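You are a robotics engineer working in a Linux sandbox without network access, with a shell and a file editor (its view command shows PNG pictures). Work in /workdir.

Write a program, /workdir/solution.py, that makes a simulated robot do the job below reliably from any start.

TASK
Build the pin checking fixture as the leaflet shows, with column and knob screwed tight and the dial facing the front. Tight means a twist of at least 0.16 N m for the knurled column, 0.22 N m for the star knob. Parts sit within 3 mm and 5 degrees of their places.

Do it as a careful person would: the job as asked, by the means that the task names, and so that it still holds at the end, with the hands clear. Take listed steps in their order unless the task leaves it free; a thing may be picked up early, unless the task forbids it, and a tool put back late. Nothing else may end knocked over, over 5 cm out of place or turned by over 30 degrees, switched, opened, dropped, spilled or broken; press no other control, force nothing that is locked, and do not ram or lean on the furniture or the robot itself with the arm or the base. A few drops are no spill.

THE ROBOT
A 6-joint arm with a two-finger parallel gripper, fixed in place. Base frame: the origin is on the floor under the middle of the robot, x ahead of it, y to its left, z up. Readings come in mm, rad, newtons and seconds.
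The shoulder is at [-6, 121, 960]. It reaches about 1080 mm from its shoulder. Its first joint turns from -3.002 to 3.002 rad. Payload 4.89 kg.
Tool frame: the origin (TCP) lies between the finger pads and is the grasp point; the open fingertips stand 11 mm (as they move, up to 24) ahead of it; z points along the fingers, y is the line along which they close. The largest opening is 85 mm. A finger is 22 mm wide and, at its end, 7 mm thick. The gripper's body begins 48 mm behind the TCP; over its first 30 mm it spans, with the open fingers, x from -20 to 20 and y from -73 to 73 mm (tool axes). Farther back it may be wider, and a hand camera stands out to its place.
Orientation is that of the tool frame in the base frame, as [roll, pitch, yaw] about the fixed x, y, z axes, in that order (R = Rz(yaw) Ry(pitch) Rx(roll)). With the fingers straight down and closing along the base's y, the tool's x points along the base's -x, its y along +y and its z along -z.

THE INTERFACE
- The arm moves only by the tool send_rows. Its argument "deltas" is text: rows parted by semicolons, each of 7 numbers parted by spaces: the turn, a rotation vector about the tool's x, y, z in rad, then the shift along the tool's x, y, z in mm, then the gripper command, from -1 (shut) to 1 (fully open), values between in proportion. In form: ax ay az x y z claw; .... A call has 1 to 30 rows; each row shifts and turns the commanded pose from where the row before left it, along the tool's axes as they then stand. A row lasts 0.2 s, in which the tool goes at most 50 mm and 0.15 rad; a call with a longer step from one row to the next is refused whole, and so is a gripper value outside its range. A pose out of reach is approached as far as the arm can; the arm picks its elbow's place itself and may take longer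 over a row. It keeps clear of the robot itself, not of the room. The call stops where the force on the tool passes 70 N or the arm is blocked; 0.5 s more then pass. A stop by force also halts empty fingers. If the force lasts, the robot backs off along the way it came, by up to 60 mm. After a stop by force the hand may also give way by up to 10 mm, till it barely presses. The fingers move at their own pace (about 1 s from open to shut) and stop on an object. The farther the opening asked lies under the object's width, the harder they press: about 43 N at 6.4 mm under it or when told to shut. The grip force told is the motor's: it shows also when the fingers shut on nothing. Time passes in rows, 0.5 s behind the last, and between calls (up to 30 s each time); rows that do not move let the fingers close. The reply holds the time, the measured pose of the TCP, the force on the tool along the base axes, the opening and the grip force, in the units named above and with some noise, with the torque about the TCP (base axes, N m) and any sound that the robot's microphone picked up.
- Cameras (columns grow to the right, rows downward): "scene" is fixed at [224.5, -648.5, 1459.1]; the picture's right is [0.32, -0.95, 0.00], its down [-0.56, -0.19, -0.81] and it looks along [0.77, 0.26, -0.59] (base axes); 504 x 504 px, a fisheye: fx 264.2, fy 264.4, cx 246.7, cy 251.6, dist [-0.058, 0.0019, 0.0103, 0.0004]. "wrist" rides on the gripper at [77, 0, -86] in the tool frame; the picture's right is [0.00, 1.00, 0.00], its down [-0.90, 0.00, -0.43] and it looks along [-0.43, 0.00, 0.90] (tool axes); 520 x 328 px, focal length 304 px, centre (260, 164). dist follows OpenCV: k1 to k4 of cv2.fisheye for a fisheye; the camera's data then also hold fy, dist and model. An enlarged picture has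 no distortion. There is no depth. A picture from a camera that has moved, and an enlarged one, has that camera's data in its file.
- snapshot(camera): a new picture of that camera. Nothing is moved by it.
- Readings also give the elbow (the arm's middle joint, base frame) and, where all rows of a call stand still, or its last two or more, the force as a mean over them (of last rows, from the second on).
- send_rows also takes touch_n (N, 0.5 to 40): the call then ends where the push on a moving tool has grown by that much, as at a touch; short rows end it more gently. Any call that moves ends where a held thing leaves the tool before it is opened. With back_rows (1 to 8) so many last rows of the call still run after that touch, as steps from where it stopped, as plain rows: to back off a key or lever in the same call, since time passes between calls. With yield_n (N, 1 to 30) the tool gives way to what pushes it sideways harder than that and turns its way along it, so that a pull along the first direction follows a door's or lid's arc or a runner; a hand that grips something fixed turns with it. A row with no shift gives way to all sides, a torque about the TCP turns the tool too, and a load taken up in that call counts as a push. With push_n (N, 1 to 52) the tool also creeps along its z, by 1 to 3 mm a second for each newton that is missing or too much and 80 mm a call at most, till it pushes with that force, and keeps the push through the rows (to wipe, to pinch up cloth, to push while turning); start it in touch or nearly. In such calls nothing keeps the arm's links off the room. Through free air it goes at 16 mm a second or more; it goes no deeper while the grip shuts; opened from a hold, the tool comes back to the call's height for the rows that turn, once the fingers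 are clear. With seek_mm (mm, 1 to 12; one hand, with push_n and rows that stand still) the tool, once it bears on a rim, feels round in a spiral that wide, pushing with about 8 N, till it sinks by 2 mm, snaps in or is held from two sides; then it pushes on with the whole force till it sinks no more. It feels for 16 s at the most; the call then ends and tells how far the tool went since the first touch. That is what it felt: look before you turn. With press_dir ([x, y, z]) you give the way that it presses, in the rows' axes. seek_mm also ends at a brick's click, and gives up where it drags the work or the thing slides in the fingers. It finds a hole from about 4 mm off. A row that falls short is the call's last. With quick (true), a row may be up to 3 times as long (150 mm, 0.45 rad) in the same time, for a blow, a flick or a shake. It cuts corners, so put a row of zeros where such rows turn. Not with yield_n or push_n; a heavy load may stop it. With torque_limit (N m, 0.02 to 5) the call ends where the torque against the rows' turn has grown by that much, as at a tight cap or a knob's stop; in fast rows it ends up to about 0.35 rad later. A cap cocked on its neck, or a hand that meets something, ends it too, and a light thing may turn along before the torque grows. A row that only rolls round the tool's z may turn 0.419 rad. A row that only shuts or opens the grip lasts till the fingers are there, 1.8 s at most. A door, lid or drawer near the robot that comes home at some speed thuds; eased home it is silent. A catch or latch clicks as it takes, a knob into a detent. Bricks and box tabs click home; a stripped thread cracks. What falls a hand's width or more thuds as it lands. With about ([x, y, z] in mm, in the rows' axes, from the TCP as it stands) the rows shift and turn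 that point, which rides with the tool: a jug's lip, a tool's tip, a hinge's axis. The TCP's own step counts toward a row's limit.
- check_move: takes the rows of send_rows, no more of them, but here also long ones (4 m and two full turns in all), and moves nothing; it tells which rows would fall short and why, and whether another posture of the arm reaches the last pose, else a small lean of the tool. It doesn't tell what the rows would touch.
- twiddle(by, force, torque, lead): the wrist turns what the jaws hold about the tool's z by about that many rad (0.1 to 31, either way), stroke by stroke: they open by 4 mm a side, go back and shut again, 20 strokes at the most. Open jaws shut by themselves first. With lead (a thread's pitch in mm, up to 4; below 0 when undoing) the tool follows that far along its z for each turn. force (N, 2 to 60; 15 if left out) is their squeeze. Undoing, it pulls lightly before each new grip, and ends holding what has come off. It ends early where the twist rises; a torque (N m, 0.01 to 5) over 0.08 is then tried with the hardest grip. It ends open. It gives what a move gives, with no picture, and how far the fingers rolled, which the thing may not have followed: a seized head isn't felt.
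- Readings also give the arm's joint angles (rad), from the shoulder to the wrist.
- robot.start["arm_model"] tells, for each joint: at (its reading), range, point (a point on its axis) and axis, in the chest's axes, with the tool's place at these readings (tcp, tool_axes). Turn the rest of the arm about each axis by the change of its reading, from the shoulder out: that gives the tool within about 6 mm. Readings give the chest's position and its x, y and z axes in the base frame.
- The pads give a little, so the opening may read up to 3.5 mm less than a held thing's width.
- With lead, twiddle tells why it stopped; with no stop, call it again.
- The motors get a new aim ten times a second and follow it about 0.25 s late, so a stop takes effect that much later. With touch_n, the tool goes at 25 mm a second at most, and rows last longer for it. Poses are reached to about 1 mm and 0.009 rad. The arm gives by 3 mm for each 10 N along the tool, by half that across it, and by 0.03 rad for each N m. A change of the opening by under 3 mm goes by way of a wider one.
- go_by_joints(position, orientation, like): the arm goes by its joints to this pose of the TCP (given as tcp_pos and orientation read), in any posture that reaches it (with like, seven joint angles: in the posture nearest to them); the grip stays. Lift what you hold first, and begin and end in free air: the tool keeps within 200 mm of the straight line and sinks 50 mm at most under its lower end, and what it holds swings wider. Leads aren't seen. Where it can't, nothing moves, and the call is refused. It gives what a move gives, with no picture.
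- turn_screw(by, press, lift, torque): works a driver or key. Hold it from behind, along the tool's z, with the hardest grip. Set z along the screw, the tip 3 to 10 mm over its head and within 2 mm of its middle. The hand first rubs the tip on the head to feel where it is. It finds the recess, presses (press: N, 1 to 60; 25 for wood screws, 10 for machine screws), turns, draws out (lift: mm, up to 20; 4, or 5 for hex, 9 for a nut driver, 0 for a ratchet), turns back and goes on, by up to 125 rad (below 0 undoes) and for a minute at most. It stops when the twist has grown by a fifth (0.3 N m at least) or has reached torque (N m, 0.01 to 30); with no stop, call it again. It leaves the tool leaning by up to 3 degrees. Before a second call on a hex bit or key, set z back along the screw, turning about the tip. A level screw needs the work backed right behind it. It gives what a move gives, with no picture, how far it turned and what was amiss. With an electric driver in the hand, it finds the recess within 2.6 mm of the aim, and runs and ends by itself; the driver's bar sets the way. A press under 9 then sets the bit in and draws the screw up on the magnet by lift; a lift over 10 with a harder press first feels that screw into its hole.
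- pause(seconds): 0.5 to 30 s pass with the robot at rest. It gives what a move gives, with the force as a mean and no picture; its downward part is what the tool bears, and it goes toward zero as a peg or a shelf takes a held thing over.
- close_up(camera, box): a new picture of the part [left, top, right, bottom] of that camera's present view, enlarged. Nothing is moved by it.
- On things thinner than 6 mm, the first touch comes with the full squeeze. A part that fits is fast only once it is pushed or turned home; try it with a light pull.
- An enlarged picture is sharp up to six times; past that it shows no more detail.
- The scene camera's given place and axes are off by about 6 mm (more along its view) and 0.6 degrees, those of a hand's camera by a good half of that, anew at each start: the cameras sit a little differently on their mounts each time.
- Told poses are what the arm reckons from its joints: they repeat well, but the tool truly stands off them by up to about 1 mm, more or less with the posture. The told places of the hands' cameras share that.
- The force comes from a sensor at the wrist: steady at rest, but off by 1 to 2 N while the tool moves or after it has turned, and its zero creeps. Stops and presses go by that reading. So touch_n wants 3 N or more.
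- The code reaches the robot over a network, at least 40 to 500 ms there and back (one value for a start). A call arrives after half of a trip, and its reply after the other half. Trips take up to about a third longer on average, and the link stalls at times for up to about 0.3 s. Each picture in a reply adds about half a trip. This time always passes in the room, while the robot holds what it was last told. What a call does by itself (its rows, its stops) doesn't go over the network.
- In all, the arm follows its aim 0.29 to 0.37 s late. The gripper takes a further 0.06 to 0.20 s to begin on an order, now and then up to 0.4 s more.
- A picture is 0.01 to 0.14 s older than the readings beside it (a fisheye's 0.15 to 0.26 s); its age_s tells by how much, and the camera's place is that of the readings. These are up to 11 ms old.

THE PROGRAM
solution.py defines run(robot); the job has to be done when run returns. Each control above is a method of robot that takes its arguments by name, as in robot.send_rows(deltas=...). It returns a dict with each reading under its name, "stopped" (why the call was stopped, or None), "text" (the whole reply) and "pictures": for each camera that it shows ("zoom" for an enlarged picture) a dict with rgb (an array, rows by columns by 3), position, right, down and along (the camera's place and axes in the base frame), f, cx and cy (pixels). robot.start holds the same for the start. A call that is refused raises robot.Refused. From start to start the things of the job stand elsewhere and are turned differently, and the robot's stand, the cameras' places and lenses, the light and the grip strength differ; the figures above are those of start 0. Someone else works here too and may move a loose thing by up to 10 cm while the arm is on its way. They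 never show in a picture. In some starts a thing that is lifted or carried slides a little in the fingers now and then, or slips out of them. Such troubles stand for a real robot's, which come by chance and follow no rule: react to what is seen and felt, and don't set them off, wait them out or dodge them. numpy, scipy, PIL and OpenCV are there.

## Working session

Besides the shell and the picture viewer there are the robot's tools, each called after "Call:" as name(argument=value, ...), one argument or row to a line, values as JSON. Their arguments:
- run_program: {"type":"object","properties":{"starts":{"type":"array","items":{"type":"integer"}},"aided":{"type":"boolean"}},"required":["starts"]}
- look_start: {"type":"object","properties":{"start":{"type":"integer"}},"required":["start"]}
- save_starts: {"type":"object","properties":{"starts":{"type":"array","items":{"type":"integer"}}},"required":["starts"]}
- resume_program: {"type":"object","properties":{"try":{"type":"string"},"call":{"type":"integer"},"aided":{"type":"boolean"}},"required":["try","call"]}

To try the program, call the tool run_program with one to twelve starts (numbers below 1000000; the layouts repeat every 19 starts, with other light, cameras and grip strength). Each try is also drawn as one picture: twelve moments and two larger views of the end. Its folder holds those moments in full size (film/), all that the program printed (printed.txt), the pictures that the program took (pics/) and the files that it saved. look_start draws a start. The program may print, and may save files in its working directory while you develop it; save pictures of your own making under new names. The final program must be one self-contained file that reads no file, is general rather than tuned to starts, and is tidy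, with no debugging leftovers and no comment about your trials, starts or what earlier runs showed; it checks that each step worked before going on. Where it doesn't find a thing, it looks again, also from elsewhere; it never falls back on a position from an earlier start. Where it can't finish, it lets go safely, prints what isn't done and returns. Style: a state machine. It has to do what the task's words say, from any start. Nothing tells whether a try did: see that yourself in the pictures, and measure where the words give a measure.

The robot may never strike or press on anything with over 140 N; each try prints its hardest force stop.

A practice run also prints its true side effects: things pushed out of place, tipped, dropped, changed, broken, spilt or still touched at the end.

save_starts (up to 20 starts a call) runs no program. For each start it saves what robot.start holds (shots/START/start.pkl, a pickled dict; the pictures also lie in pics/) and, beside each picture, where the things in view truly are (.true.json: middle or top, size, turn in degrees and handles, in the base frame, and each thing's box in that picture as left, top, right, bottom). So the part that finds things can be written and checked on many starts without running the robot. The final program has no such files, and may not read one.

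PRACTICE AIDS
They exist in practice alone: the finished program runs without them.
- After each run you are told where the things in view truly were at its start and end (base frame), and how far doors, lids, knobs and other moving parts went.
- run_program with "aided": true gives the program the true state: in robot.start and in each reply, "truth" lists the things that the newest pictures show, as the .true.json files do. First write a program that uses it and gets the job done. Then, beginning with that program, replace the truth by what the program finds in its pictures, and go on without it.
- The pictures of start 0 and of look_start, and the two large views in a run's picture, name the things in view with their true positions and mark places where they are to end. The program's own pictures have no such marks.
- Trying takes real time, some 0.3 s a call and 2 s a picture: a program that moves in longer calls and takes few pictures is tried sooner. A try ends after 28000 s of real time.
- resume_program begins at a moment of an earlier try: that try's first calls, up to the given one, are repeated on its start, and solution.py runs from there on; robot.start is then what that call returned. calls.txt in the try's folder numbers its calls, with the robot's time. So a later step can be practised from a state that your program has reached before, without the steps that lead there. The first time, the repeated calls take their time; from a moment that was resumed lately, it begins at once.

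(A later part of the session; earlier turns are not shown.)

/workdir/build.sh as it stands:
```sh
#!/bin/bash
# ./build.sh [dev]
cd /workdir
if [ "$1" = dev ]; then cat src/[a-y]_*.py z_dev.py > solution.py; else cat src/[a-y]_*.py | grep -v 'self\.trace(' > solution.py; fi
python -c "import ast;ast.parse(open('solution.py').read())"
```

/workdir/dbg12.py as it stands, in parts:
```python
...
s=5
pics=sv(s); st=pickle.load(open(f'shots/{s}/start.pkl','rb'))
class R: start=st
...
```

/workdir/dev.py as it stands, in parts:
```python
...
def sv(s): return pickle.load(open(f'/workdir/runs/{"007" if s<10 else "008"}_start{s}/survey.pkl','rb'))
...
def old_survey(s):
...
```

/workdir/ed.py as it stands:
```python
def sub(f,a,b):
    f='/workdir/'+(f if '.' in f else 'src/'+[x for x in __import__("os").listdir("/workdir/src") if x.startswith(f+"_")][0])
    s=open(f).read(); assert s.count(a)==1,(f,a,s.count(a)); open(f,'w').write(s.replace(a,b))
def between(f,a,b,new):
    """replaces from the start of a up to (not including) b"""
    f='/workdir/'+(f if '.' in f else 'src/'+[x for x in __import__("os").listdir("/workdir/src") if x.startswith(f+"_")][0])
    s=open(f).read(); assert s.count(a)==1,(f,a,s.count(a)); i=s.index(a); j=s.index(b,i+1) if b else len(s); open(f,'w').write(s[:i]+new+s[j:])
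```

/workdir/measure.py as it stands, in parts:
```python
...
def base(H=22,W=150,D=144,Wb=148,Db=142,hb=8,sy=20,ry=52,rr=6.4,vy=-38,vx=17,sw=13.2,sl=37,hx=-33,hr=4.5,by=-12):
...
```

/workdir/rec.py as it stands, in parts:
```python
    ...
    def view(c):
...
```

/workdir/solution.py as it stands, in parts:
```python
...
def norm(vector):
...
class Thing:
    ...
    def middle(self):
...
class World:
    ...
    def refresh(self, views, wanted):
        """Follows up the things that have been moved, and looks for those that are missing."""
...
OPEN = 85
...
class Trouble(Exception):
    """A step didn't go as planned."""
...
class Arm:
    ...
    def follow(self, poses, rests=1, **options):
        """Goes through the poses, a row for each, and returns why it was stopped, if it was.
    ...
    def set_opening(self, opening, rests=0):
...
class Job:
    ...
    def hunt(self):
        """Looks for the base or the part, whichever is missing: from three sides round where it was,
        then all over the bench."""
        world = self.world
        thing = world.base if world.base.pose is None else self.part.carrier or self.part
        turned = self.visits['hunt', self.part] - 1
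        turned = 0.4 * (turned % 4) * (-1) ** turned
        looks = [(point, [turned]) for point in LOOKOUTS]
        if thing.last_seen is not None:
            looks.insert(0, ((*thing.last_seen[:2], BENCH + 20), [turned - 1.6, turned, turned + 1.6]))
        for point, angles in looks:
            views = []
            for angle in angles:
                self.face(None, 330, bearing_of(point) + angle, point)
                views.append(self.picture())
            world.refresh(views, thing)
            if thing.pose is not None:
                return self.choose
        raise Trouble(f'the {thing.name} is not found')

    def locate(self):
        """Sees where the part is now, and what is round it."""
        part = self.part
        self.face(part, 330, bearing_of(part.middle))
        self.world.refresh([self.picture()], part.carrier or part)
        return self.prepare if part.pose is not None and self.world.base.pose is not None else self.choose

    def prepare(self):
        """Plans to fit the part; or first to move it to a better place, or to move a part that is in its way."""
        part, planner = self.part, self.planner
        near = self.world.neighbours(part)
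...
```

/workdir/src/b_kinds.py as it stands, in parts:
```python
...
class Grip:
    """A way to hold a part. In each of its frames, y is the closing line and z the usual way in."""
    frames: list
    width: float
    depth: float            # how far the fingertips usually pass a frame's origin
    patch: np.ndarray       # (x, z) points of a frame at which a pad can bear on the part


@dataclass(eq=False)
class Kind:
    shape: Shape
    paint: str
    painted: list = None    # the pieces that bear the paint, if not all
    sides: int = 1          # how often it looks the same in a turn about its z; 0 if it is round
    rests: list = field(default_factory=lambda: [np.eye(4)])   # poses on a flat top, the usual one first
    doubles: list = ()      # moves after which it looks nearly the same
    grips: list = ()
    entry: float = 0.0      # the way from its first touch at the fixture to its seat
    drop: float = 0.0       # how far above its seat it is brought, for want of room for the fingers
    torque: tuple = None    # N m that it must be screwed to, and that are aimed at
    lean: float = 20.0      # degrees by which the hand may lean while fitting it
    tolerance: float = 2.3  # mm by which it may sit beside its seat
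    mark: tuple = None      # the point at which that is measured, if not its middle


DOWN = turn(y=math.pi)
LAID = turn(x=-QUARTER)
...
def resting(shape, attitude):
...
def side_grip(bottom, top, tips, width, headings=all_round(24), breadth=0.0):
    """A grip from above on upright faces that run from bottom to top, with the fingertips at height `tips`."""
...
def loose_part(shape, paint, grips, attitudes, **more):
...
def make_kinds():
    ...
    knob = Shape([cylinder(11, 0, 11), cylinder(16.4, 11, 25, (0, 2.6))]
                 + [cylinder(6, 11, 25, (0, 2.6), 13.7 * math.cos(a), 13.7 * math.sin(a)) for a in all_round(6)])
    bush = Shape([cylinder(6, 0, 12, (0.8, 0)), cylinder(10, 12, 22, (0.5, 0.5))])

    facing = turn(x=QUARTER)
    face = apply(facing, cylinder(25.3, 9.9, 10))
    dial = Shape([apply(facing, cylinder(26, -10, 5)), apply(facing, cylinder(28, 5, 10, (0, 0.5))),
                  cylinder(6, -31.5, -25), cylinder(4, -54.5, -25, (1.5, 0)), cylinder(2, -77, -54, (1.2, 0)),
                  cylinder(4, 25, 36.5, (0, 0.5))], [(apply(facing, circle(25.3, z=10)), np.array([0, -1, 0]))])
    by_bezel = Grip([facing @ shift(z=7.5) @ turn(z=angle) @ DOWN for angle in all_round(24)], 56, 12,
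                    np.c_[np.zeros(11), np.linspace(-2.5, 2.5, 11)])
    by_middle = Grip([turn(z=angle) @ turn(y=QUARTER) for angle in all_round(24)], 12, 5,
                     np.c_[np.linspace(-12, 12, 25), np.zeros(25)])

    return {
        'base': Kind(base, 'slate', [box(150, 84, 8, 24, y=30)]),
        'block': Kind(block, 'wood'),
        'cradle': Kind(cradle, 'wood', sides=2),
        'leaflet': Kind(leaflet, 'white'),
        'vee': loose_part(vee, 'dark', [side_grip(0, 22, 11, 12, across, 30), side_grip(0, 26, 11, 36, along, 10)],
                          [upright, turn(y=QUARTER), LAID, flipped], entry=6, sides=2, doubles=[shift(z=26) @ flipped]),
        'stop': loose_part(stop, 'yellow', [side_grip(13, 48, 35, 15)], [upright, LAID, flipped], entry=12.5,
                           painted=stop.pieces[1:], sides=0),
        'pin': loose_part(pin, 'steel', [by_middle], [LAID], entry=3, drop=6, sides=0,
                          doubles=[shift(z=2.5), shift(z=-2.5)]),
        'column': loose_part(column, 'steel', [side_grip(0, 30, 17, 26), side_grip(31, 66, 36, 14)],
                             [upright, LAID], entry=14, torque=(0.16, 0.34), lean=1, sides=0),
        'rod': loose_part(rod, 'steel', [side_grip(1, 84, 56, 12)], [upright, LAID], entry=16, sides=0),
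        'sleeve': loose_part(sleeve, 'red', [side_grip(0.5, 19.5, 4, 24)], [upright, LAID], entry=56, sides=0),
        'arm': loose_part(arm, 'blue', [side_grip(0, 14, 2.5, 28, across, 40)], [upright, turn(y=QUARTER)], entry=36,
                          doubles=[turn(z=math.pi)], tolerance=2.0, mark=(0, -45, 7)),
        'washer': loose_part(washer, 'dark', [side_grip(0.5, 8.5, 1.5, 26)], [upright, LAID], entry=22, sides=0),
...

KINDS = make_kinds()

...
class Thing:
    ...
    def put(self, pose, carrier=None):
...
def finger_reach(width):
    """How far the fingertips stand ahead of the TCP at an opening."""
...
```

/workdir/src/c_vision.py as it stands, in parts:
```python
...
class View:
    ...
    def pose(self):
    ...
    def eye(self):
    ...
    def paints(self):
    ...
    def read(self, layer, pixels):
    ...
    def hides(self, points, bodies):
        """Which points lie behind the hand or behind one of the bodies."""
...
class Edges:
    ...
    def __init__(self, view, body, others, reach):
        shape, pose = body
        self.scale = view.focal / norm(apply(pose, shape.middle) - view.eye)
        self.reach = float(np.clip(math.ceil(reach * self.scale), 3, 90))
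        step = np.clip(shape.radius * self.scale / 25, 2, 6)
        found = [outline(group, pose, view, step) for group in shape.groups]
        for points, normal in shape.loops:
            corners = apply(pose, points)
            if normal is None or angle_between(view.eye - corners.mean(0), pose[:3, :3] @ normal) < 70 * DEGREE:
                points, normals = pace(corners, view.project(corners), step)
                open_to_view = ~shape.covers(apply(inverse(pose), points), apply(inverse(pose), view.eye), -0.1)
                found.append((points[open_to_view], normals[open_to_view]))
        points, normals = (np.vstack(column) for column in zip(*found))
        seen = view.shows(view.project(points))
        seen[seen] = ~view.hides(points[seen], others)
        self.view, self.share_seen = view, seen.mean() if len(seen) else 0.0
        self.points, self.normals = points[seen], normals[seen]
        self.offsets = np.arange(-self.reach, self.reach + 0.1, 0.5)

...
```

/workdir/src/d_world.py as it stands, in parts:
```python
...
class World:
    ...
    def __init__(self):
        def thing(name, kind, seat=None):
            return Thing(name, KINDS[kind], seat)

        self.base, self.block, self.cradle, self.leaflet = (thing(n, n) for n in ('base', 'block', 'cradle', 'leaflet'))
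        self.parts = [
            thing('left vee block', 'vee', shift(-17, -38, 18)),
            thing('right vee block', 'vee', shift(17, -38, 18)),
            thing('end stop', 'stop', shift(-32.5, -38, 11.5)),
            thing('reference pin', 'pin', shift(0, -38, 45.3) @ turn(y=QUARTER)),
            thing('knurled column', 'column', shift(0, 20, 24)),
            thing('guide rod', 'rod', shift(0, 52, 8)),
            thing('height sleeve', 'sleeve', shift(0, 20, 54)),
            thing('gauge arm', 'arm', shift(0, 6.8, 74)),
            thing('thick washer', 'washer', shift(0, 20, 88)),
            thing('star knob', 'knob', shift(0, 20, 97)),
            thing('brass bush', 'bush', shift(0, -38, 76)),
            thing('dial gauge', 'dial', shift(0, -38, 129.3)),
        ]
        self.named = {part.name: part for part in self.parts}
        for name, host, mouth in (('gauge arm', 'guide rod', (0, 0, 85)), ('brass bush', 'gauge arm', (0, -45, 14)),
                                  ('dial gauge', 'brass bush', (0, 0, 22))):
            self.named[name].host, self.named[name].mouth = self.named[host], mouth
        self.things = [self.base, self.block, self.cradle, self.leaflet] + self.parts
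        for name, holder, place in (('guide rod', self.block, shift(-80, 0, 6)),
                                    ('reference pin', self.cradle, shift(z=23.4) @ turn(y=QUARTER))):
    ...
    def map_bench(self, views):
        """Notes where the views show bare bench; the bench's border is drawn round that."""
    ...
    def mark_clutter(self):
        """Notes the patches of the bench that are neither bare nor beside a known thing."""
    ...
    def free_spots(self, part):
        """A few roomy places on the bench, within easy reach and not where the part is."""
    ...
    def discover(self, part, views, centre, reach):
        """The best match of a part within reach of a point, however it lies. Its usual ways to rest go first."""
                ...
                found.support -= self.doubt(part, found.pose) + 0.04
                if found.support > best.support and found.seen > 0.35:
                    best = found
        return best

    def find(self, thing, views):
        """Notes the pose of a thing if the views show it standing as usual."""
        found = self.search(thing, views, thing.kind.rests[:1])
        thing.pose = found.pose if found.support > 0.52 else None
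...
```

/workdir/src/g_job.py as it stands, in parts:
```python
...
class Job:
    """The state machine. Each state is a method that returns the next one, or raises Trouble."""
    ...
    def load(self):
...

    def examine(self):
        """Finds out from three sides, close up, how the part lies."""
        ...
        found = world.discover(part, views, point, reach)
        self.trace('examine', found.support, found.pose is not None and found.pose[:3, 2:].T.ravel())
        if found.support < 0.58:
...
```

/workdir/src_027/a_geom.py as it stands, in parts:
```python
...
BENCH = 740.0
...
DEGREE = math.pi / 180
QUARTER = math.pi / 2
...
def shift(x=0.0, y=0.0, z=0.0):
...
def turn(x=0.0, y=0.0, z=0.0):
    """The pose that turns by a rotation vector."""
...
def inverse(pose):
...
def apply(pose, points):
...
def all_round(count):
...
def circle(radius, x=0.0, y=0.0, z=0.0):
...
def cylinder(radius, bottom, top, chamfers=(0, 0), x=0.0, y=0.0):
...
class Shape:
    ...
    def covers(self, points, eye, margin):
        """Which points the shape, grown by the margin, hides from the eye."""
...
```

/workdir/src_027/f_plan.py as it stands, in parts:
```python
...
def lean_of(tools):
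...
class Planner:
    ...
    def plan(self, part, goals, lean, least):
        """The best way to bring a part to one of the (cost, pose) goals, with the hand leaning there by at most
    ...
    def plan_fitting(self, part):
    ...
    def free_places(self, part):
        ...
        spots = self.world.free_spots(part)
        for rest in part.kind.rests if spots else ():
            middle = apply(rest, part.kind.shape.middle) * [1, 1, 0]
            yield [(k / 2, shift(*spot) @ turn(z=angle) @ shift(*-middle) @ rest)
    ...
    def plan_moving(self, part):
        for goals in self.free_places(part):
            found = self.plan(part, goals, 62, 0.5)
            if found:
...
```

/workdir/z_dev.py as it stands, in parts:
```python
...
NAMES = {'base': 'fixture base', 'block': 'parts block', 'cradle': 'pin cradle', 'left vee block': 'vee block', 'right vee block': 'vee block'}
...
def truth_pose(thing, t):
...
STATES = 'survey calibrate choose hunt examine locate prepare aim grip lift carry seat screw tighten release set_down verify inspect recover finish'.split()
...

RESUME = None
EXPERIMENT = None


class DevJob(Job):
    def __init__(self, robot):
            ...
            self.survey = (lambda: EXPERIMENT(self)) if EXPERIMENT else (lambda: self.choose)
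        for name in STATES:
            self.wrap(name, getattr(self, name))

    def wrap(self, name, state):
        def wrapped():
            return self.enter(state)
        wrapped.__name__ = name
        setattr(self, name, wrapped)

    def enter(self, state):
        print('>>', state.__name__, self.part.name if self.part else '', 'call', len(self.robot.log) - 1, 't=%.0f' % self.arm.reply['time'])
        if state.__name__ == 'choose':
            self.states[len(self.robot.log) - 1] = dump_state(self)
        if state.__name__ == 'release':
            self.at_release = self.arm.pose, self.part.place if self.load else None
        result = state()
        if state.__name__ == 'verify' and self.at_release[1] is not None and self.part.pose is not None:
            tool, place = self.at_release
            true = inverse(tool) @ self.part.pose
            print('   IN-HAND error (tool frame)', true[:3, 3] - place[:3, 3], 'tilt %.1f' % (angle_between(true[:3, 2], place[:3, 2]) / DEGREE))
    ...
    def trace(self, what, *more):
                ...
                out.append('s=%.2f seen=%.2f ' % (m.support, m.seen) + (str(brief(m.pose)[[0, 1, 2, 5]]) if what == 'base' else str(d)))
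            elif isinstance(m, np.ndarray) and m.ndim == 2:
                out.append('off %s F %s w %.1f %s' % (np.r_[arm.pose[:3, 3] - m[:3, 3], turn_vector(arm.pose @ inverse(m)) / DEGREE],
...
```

```bash
cd /workdir; python - <<'E'
from ed import sub, between
sub('d','''        thing.pose = found.pose if found.support > 0.5 else None

    def find_leaflet''','''        thing.pose = found.pose if found.support * found.seen > 0.3 else None

    def find_leaflet''')
E
cat > t_rest.py <<'E'
"""re-orientation plans for all rests and some odd poses"""
from dev import *
from multiprocessing import Pool
def one(s):
    pics=sv(s); st=pickle.load(open(f'shots/{s}/start.pkl','rb'))
    class R: start=st
    job=Job(R); w=job.world
    truth=list({(t['name'],tuple(t['centre'])):t for p in pics for t in p['truth']}.values())
    for th in w.things:
        c=[t for t in truth if t['name']==NAMES.get(th.name,th.name)]
        if c and not th.carrier: th.pose=truth_pose(th,c[0]); truth.remove(c[0])
    views,_=old_survey(s); w.map_bench(views); w.find_leaflet(views); w.mark_clutter()
    out=[]; rng=np.random.default_rng(s)
    for p in w.parts:
        extra={'dial gauge':[resting(p.kind.shape,turn(y=QUARTER))],'gauge arm':[resting(p.kind.shape,turn(y=math.pi))],'knurled column':[resting(p.kind.shape,turn(x=-78*DEGREE))],
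               'star knob':[resting(p.kind.shape,turn(x=50*DEGREE))],'brass bush':[resting(p.kind.shape,turn(x=70*DEGREE))],'reference pin':[resting(p.kind.shape,np.eye(4))],'guide rod':[resting(p.kind.shape,turn(x=math.pi))],'height sleeve':[resting(p.kind.shape,turn(x=math.pi))]}.get(p.name,[])
        if p.name!='right vee block':
          for k,rest in enumerate(p.kind.rests+extra):
            if k==0 and p.name not in('reference pin','guide rod'): continue
            p.put(None); spot=w.free_spots(p)[0]; p.put(shift(*spot)@turn(z=rng.uniform(-3,3))@rest); seq=[]; t0=time.time()
            for step in range(5):
                pl=job.planner.plan_fitting(p) or job.planner.plan_moving(p)
                if not pl: seq.append('NONE'); break
                l=lean_of(p.pose@pl.hold)/DEGREE
                if pl.fitting: seq.append('F%.0f/%.0f'%(l,lean_of(w.base.pose@pl.goal@pl.hold)/DEGREE)); break
                seq.append('m%.0f/%.0f'%(l,lean_of(pl.goal@pl.hold)/DEGREE)); p.put(pl.goal)
            out.append('%s%d:%s(%.0fs)'%(p.name.split()[-1],k,'>'.join(seq),time.time()-t0))
        p.put(w.base.pose@p.seat,w.base)
    return '%d '%s+' '.join(out)
with Pool(2) as p:
    for r in p.imap(one,[int(a) for a in sys.argv[1:]] or range(19)): print(r,flush=True)
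E
OMP_NUM_THREADS=1 timeout 550 python t_rest.py 0 5
```

```text
0 block1:m45/45>F0/0(1s) block2:m45/45>F0/0(0s) block3:m45/45>m60/30>F0/0(1s) stop1:m30/60>F0/0(1s) stop2:m30/60>m60/30>F0/0(2s) pin0:F0/0(0s) pin1:NONE(3s) column1:m30/60>F0/0(1s) column2:m48/30>F0/0(0s) rod0:F0/0(0s) rod1:m0/0>m0/0>m0/0>m0/0>m0/0(1s) rod2:NONE(2s) sleeve1:m45/45>F0/0(1s) sleeve2:m60/30>m60/30>F0/0(1s) arm1:NONE(0s) arm2:NONE(0s) washer1:m30/60>F0/0(1s) knob1:m52/45>F0/0(0s) knob2:m0/0>m0/0>m0/0>m0/0>m0/0(2s) knob3:F50/0(0s) bush1:m60/30>F0/0(0s) bush2:m0/0>m0/0>m0/0>m0/0>m0/0(2s) bush3:F55/15(1s) gauge1:NONE(1s) gauge2:m47/45>F60/30(1s)
5 block1:m60/30>F0/0(1s) block2:m45/45>F0/0(0s) block3:m30/60>m45/45>F0/0(0s) stop1:m30/60>F0/0(1s) stop2:m0/0>m0/0>m0/0>m0/0>m0/0(13s) pin0:F0/0(0s) pin1:NONE(2s) column1:m60/30>F0/0(1s) column2:m48/30>F0/0(0s) rod0:F0/0(0s) rod1:m0/0>m0/0>m0/0>m0/0>m0/0(1s) rod2:NONE(3s) sleeve1:m60/30>F0/0(1s) sleeve2:m60/30>m45/45>F0/0(2s) arm1:NONE(0s) arm2:NONE(0s) washer1:m30/60>F0/0(2s) knob1:m52/45>F0/0(0s) knob2:m0/0>m0/0>m0/0>m0/0>m0/0(2s) knob3:F50/0(0s) bush1:m60/30>F0/0(1s) bush2:m0/0>m0/0>m0/0>m0/0>m0/0(2s) bush3:m40/30>F0/0(1s) gauge1:NONE(1s) gauge2:m47/45>F60/33(1s)
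```

```bash
cd /workdir; grep -E "^>> (inspect|finish)" runs/027_start9/trace.txt runs/027_start17/trace.txt; c=$(grep "^>> inspect" runs/027_start9/trace.txt | tail -1 | awk '{print $(NF-1)}'); d=$(grep "^>> inspect" runs/027_start17/trace.txt | tail -1 | awk '{print $(NF-1)}'); C=3 S=0.9 python pv.py 027_start9 $((c+1)) $((c+3)) $((c+5)) 027_start17 $((d+1)) $((d+3)) $((d+5))
```

```text
runs/027_start9/trace.txt:>> inspect dial gauge call 427 t=1103
runs/027_start9/trace.txt:>> finish dial gauge call 433 t=1119
runs/027_start17/trace.txt:>> inspect dial gauge call 437 t=1016
runs/027_start17/trace.txt:>> finish dial gauge call 443 t=1029
```

View /workdir/pics/d.png

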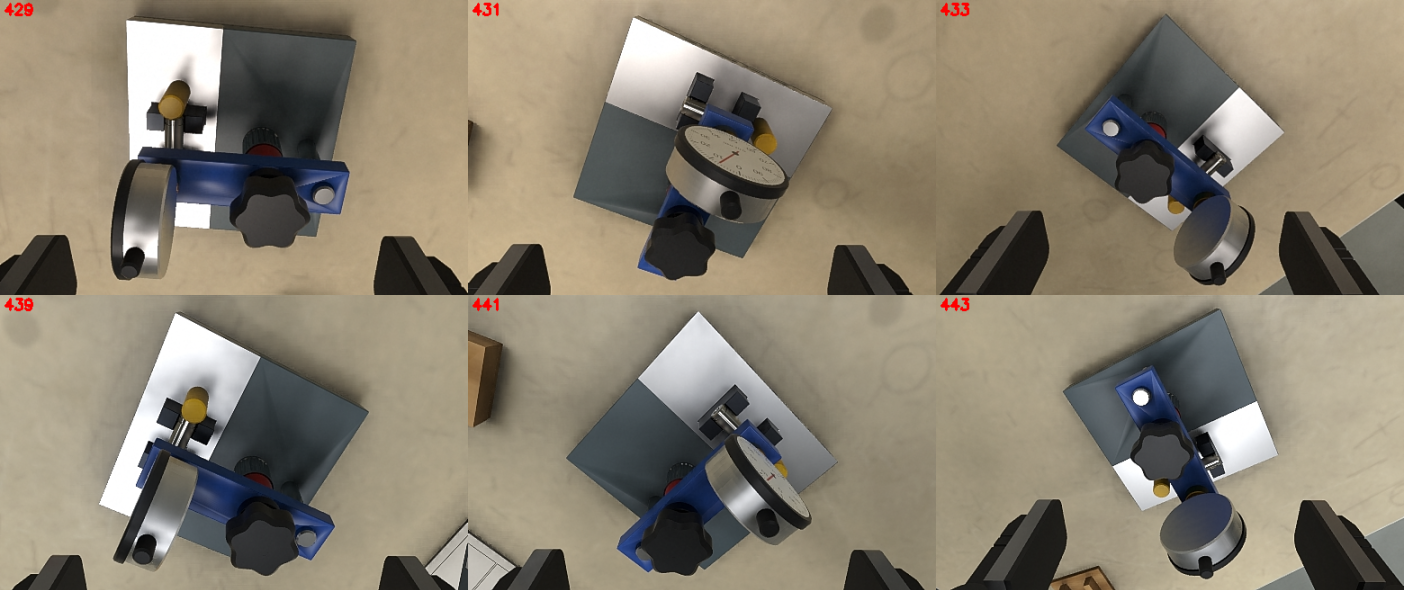

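```bash
cd /workdir; python - <<'E'
from ed import sub, between
sub('b','''    doubles: list = ()      # moves after which it looks nearly the same
''','''    slants: list = ()       # attitudes from which it tips over into the usual one
    reversible: bool = False    # whether it is the same upside down
    doubles: list = ()      # moves after which it looks nearly the same
''')
sub('b','''cylinder(4, 25, 36.5, (0, 0.5))], [(apply(facing, circle(25.3, z=10)), np.array([0, -1, 0]))])
    by_bezel = Grip([facing @ shift(z=7.5) @ turn(z=angle) @ DOWN for angle in all_round(24)], 56, 12,
                    np.c_[np.zeros(11), np.linspace(-2.5, 2.5, 11)])
    by_middle = Grip([turn(z=angle) @ turn(y=QUARTER) for angle in all_round(24)], 12, 5,
                     np.c_[np.linspace(-12, 12, 25), np.zeros(25)])
''','''cylinder(4, 25, 36.5, (0, 0.5))],
                 [(apply(facing, circle(radius, z=10 * s)), np.array([0, -s, 0])) for radius, s in ((25.3, 1), (26, -1))])
    by_bezel = side_grip(5, 10, -4.5, 56).turned(facing)
    by_body = side_grip(-5, 10, 0, 52).turned(facing @ flipped)
    by_middle = Grip([turn(z=angle) @ turn(y=QUARTER) for angle in all_round(24)], 12, 5,
                     np.c_[np.linspace(-12, 12, 25), np.zeros(25)])
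    by_flats = [side_grip(2, 14, 3, 14, along, 20).turned(shift(0, -10, 7) @ turn(y=side)) for side in across]
''')
sub('b','''    patch: np.ndarray       # (x, z) points of a frame at which a pad can bear on the part
''','''    patch: np.ndarray       # (x, z) points of a frame at which a pad can bear on the part

    def turned(self, pose):
        return Grip([pose @ frame for frame in self.frames], self.width, self.depth, self.patch)
''')
between('b',"        'pin': loose_part(","KINDS = make_kinds()",'''        'pin': loose_part(pin, 'steel', [by_middle, side_grip(-23, 23, 8, 12)], [LAID], entry=3, drop=6, sides=0,
                          slants=[turn(x=-QUARTER / 2)], reversible=True, doubles=[shift(z=2.5), shift(z=-2.5)]),
        'column': loose_part(column, 'steel', [side_grip(0, 30, 17, 26), side_grip(31, 66, 36, 14)],
                             [upright, LAID], entry=14, torque=(0.16, 0.34), lean=1, sides=0),
        'rod': loose_part(rod, 'steel', [side_grip(1, 84, 56, 12)], [upright, LAID], entry=16, sides=0, reversible=True),
        'sleeve': loose_part(sleeve, 'red', [side_grip(0.5, 19.5, 4, 24)], [upright, LAID], entry=56, sides=0,
                             reversible=True),
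        'arm': loose_part(arm, 'blue', [side_grip(0, 14, 2.5, 28, across, 40), *by_flats], [upright, turn(y=QUARTER)],
                          entry=36, slants=[turn(y=side / 2) for side in across], reversible=True,
                          doubles=[turn(z=math.pi)], tolerance=2.0, mark=(0, -45, 7)),
        'washer': loose_part(washer, 'dark', [side_grip(0.5, 8.5, 1.5, 26)], [upright, LAID], entry=22, sides=0,
                             reversible=True),
        'knob': loose_part(knob, 'dark', [side_grip(11, 22.5, 10, 35.5, all_round(6), 14),
                                          side_grip(-11, 0, -9, 22).turned(flipped)],
                           [upright, LAID, flipped], entry=13, torque=(0.22, 0.27), lean=1, sides=6,
                           doubles=[turn(z=20 * DEGREE), turn(z=-20 * DEGREE)]),
        'bush': loose_part(bush, 'yellow', [side_grip(12.5, 21.5, 13.5, 20), side_grip(-12, -1, -10, 12).turned(flipped)],
                           [upright, LAID, flipped], entry=12, sides=0, tolerance=2.9),
        'dial': loose_part(dial, 'white', [by_bezel, by_body], [LAID, facing], entry=45.5, lean=50, painted=[face],
                           doubles=[turn(y=5 * DEGREE), turn(y=-5 * DEGREE)], tolerance=2.9, mark=(0, 0, -35)),
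    }


''')
sub('c','''        seen[seen] = ~view.hides(points[seen], others)
        inside += list(view.read(view.paints[kind.paint], pixels[seen]))
    return float(np.mean(inside)) if inside else 0.0''','''        seen &= ~view.hides(points, others) & ~kind.shape.covers(*(apply(inverse(pose), p) for p in (points, view.eye)), -0.5)
        inside += list(view.read(view.paints[kind.paint], pixels[seen]))
    return float(np.mean(inside)) if inside else 1.0''')
sub('d','''                if found.support > best.support and found.seen > 0.35:
                    best = found
        return best

    def find(''','''                if found.support > best.support and found.seen > 0.35:
                    best = found
        if part.kind.reversible and best.support and best.pose[2, 2] < 0:
            best.pose = best.pose @ shift(*part.kind.shape.middle) @ DOWN @ shift(*-part.kind.shape.middle)
        return best

    def find(''')
sub('f','''        for rest in part.kind.rests if spots else ():
''','''        kind = part.kind
        for rest in [kind.rests[0], *(resting(kind.shape, slant) for slant in kind.slants), *kind.rests[1:]] if spots else ():
''')
sub('f','''            middle = apply(rest, part.kind.shape.middle) * [1, 1, 0]''','''            middle = apply(rest, kind.shape.middle) * [1, 1, 0]''')
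sub('f','found = self.plan(part, goals, 62, 0.5)','found = self.plan(part, goals, 77, 0.5)')
E
sed -i "s/p.put(pl.goal)$/p.put(pl.goal if min(abs(pl.goal[2,2]-r[2,2])+abs(pl.goal[2,0]-r[2,0]) for r in p.kind.rests)<.01 else shift(*pl.goal[:2,3],BENCH)@p.kind.rests[0])/; s/,'guide rod':\[resting(p.kind.shape,turn(x=math.pi))\],'height sleeve':\[resting(p.kind.shape,turn(x=math.pi))\]//; s/'gauge arm':\[resting(p.kind.shape,turn(y=math.pi))\]/'gauge arm':[resting(p.kind.shape,turn(y=-QUARTER))]/" t_rest.py; OMP_NUM_THREADS=1 timeout 550 python t_rest.py 0 5
```

```text
0 block1:m45/45>F0/0(0s) block2:m45/45>F0/0(0s) block3:m45/45>m60/30>F0/0(1s) stop1:m30/60>F0/0(0s) stop2:m0/0>m0/0>m0/0>m0/0>m0/0(7s) pin0:F0/0(0s) pin1:m45/0>F0/0(2s) column1:m30/60>F0/0(1s) column2:m48/30>F0/0(0s) rod0:F0/0(0s) rod1:m15/75>F0/0(0s) sleeve1:m60/30>F0/0(0s) arm1:NONE(2s) arm2:NONE(1s) washer1:m30/60>F0/0(1s) knob1:m52/45>F0/0(1s) knob2:m45/45>m52/45>F0/0(1s) knob3:F50/0(0s) bush1:m45/45>F0/0(1s) bush2:m0/0>m0/0>m0/0>m0/0>m0/0(9s) bush3:F55/15(1s) gauge1:F45/47(1s) gauge2:m47/45>F60/33(1s)
5 block1:m60/30>F0/0(0s) block2:m45/45>F0/0(0s) block3:m30/60>m45/45>F0/0(0s) stop1:m30/60>F0/0(0s) stop2:m0/0>m0/0>m0/0>m0/0>m0/0(9s) pin0:F0/0(0s) pin1:m45/0>F0/0(2s) column1:m60/30>F0/0(0s) column2:m48/30>F0/0(0s) rod0:F0/0(0s) rod1:m15/75>F0/0(0s) sleeve1:m45/45>F0/0(1s) arm1:NONE(2s) arm2:NONE(1s) washer1:m30/60>F0/0(1s) knob1:m52/45>F0/0(1s) knob2:m45/45>m52/45>F0/0(1s) knob3:F50/0(0s) bush1:m45/45>F0/0(1s) bush2:m0/0>m0/0>m0/0>m0/0>m0/0(10s) bush3:F56/15(0s) gauge1:F45/45(1s) gauge2:m47/45>F45/47(1s)
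```

```bash
cd /workdir; python - <<'E'
from ed import sub, between
sub('b','side_grip(2, 14, 3, 14, along, 20)','side_grip(2, 14, 3, 14, across, 20)')
sub('f','''        picking = lean_of(part.pose @ tools)
        placing = np.array([lean_of(pose @ tools) for _, pose in goals])
        priors = costs + 6 * picking + 12 * placing + np.array([cost for cost, _ in goals])[:, None]
        priors[(placing > lean * DEGREE) | (picking > 62 * DEGREE)] = math.inf
''','''        priors = costs + leaning_costs(part.pose @ tools, widths, 62) + np.array(
            [cost + 2 * leaning_costs(pose @ tools, widths, lean) for cost, pose in goals])
''')
sub('f','''def backed_off(''','''def leaning_costs(tools, widths, most):
    """The cost of each pose's lean; infinite beyond `most` degrees, and where a fingertip would meet the bench."""
    x, y, z, height = tools[:, 2].T
    lowest = height + z * finger_reach(widths) - abs(x) * 11 - abs(y) * (widths / 2 + 7.5)
    return np.where((lean_of(tools) > most * DEGREE) | (lowest < BENCH + 0.9), math.inf, 6 * lean_of(tools))


def backed_off(''')
sub('b','return math.sqrt(57.5 ** 2 - (width / 2 - 5.5) ** 2) - 33','return np.sqrt(57.5 ** 2 - (width / 2 - 5.5) ** 2) - 33')
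E
OMP_NUM_THREADS=1 timeout 550 python t_rest.py 0 5
```

```text
0 block1:m45/45>F0/0(1s) block2:m45/45>F0/0(0s) block3:m45/45>m60/30>F0/0(0s) stop1:m30/60>F0/0(0s) stop2:m30/60>m60/30>F0/0(0s) pin0:F0/0(0s) pin1:m45/45>F0/0(0s) column1:m30/60>F0/0(1s) column2:m48/30>F0/0(0s) rod0:F0/0(0s) rod1:m15/75>F0/0(0s) sleeve1:m60/30>F0/0(0s) arm1:m0/45>F0/0(0s) arm2:m0/45>F0/0(0s) washer1:m30/60>F0/0(0s) knob1:m52/45>F0/0(0s) knob2:m45/45>m52/45>F0/0(0s) knob3:F50/0(0s) bush1:m45/45>F0/0(1s) bush2:m30/60>m45/45>F0/0(1s) bush3:F55/15(0s) gauge1:F45/47(1s) gauge2:m47/45>F60/33(1s)
5 block1:m60/30>F0/0(0s) block2:m45/45>F0/0(0s) block3:m30/60>m60/30>F0/0(0s) stop1:m30/60>F0/0(0s) stop2:m60/30>m60/30>F0/0(0s) pin0:F0/0(0s) pin1:m45/45>F0/0(0s) column1:m60/30>F0/0(1s) column2:m48/30>F0/0(0s) rod0:F0/0(0s) rod1:m15/75>F0/0(0s) sleeve1:m45/45>F0/0(0s) arm1:m0/45>F0/0(0s) arm2:m0/45>F0/0(0s) washer1:m30/60>F0/0(0s) knob1:m52/45>F0/0(0s) knob2:m45/45>m52/45>F0/0(0s) knob3:F50/0(0s) bush1:m45/45>F0/0(1s) bush2:m30/60>m60/30>F0/0(1s) bush3:F56/15(0s) gauge1:F45/45(1s) gauge2:m47/45>F45/47(1s)
```

```bash
cd /workdir; python - <<'E'
from ed import sub, between
between('g','''            world.refresh(views, thing)
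            if thing.pose is not None:
                return self.examine if''','    def examine(self):','''            world.refresh(views, thing)
            if thing.pose is None and thing is self.part:
                best = max(best, world.discover(thing, views, np.array(point), 230), key=lambda found: found.support)
                self.trace('lead', round(best.support, 2), best.pose is not None and best.pose[:3, 3])
            if thing.pose is not None or best.support > 0.7:
                break
        if thing.pose is None and best.support > 0.45:
            thing.pose = best.pose
        if thing.pose is None:
            if thing is self.part.carrier and thing is not world.base:
                self.part.carrier = self.part.place = None
            raise Trouble(f'the {thing.name} is not found')
        return self.examine if thing is self.part and world.base.pose is not None else self.choose

''')
sub('g',"self.trace('examine', found.support, found.pose is not None and found.pose[:3, 2:].T.ravel())","self.trace('examine', round(found.support, 2), found.pose)")
sub('z_dev.py','''            elif isinstance(m, np.ndarray) and m.ndim == 2:''','''            elif what == 'examine' and isinstance(m, np.ndarray):
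                mid = apply(m, self.part.kind.shape.middle)
                out.append('%s tilt %.0f' % (mid.round(), math.degrees(math.acos(np.clip(m[2, 2], -1, 1)))))
                T = [t for _, _, r in self.robot.log for t in r.get('truth') or [] if t['name'] == NAMES.get(self.part.name, self.part.name)][-2:]
                if T:
                    t = min(T, key=lambda t: norm(mid - t['centre']))
                    out.append('TRUE d=%.1f tilt %d' % (norm(mid - t['centre']), t['tilt']))
            elif isinstance(m, np.ndarray) and m.ndim == 2:''')
sub('z_dev.py','''RESUME = None
''','''RESUME = None
DROPS = 0
''')
sub('z_dev.py','''        for name in STATES:
            self.wrap(name, getattr(self, name))
''','''        for name in STATES:
            self.wrap(name, getattr(self, name))
        self.dice = np.random.default_rng(int(robot.start['pictures']['wrist']['rgb'].sum()))
        self.to_drop = [self.world.parts[k] for k in self.dice.permutation(12)[:DROPS]] if isinstance(DROPS, int) else [self.world.named[n] for n in DROPS]

    def travel(self, goal):
        if self.load in self.to_drop and self.plan.fitting:
            self.to_drop.remove(self.load)
            route = self.planner.route(self.arm.pose, goal, self.arm.opening, self.load)
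            k = self.dice.integers(0, len(route) - 1)
            if k:
                self.arm.follow(route[:k], 0)
            self.arm.opening = min(OPEN, self.arm.width + 12)
            self.arm.follow(route[k:k + 3], 1)
            self.arm.set_opening(0, 2)
            print('INJECTED DROP', self.load.name, 'row', k, 'of', len(route), self.arm.pose[:3, 3].round(), 'base', self.world.base.middle.round())
            raise Trouble('dropped')
        super().travel(goal)
''')
E
./build.sh dev; echo "DROPS = 4" >> solution.py; python -c "
import solution" && echo ok
```

```text
ok
```

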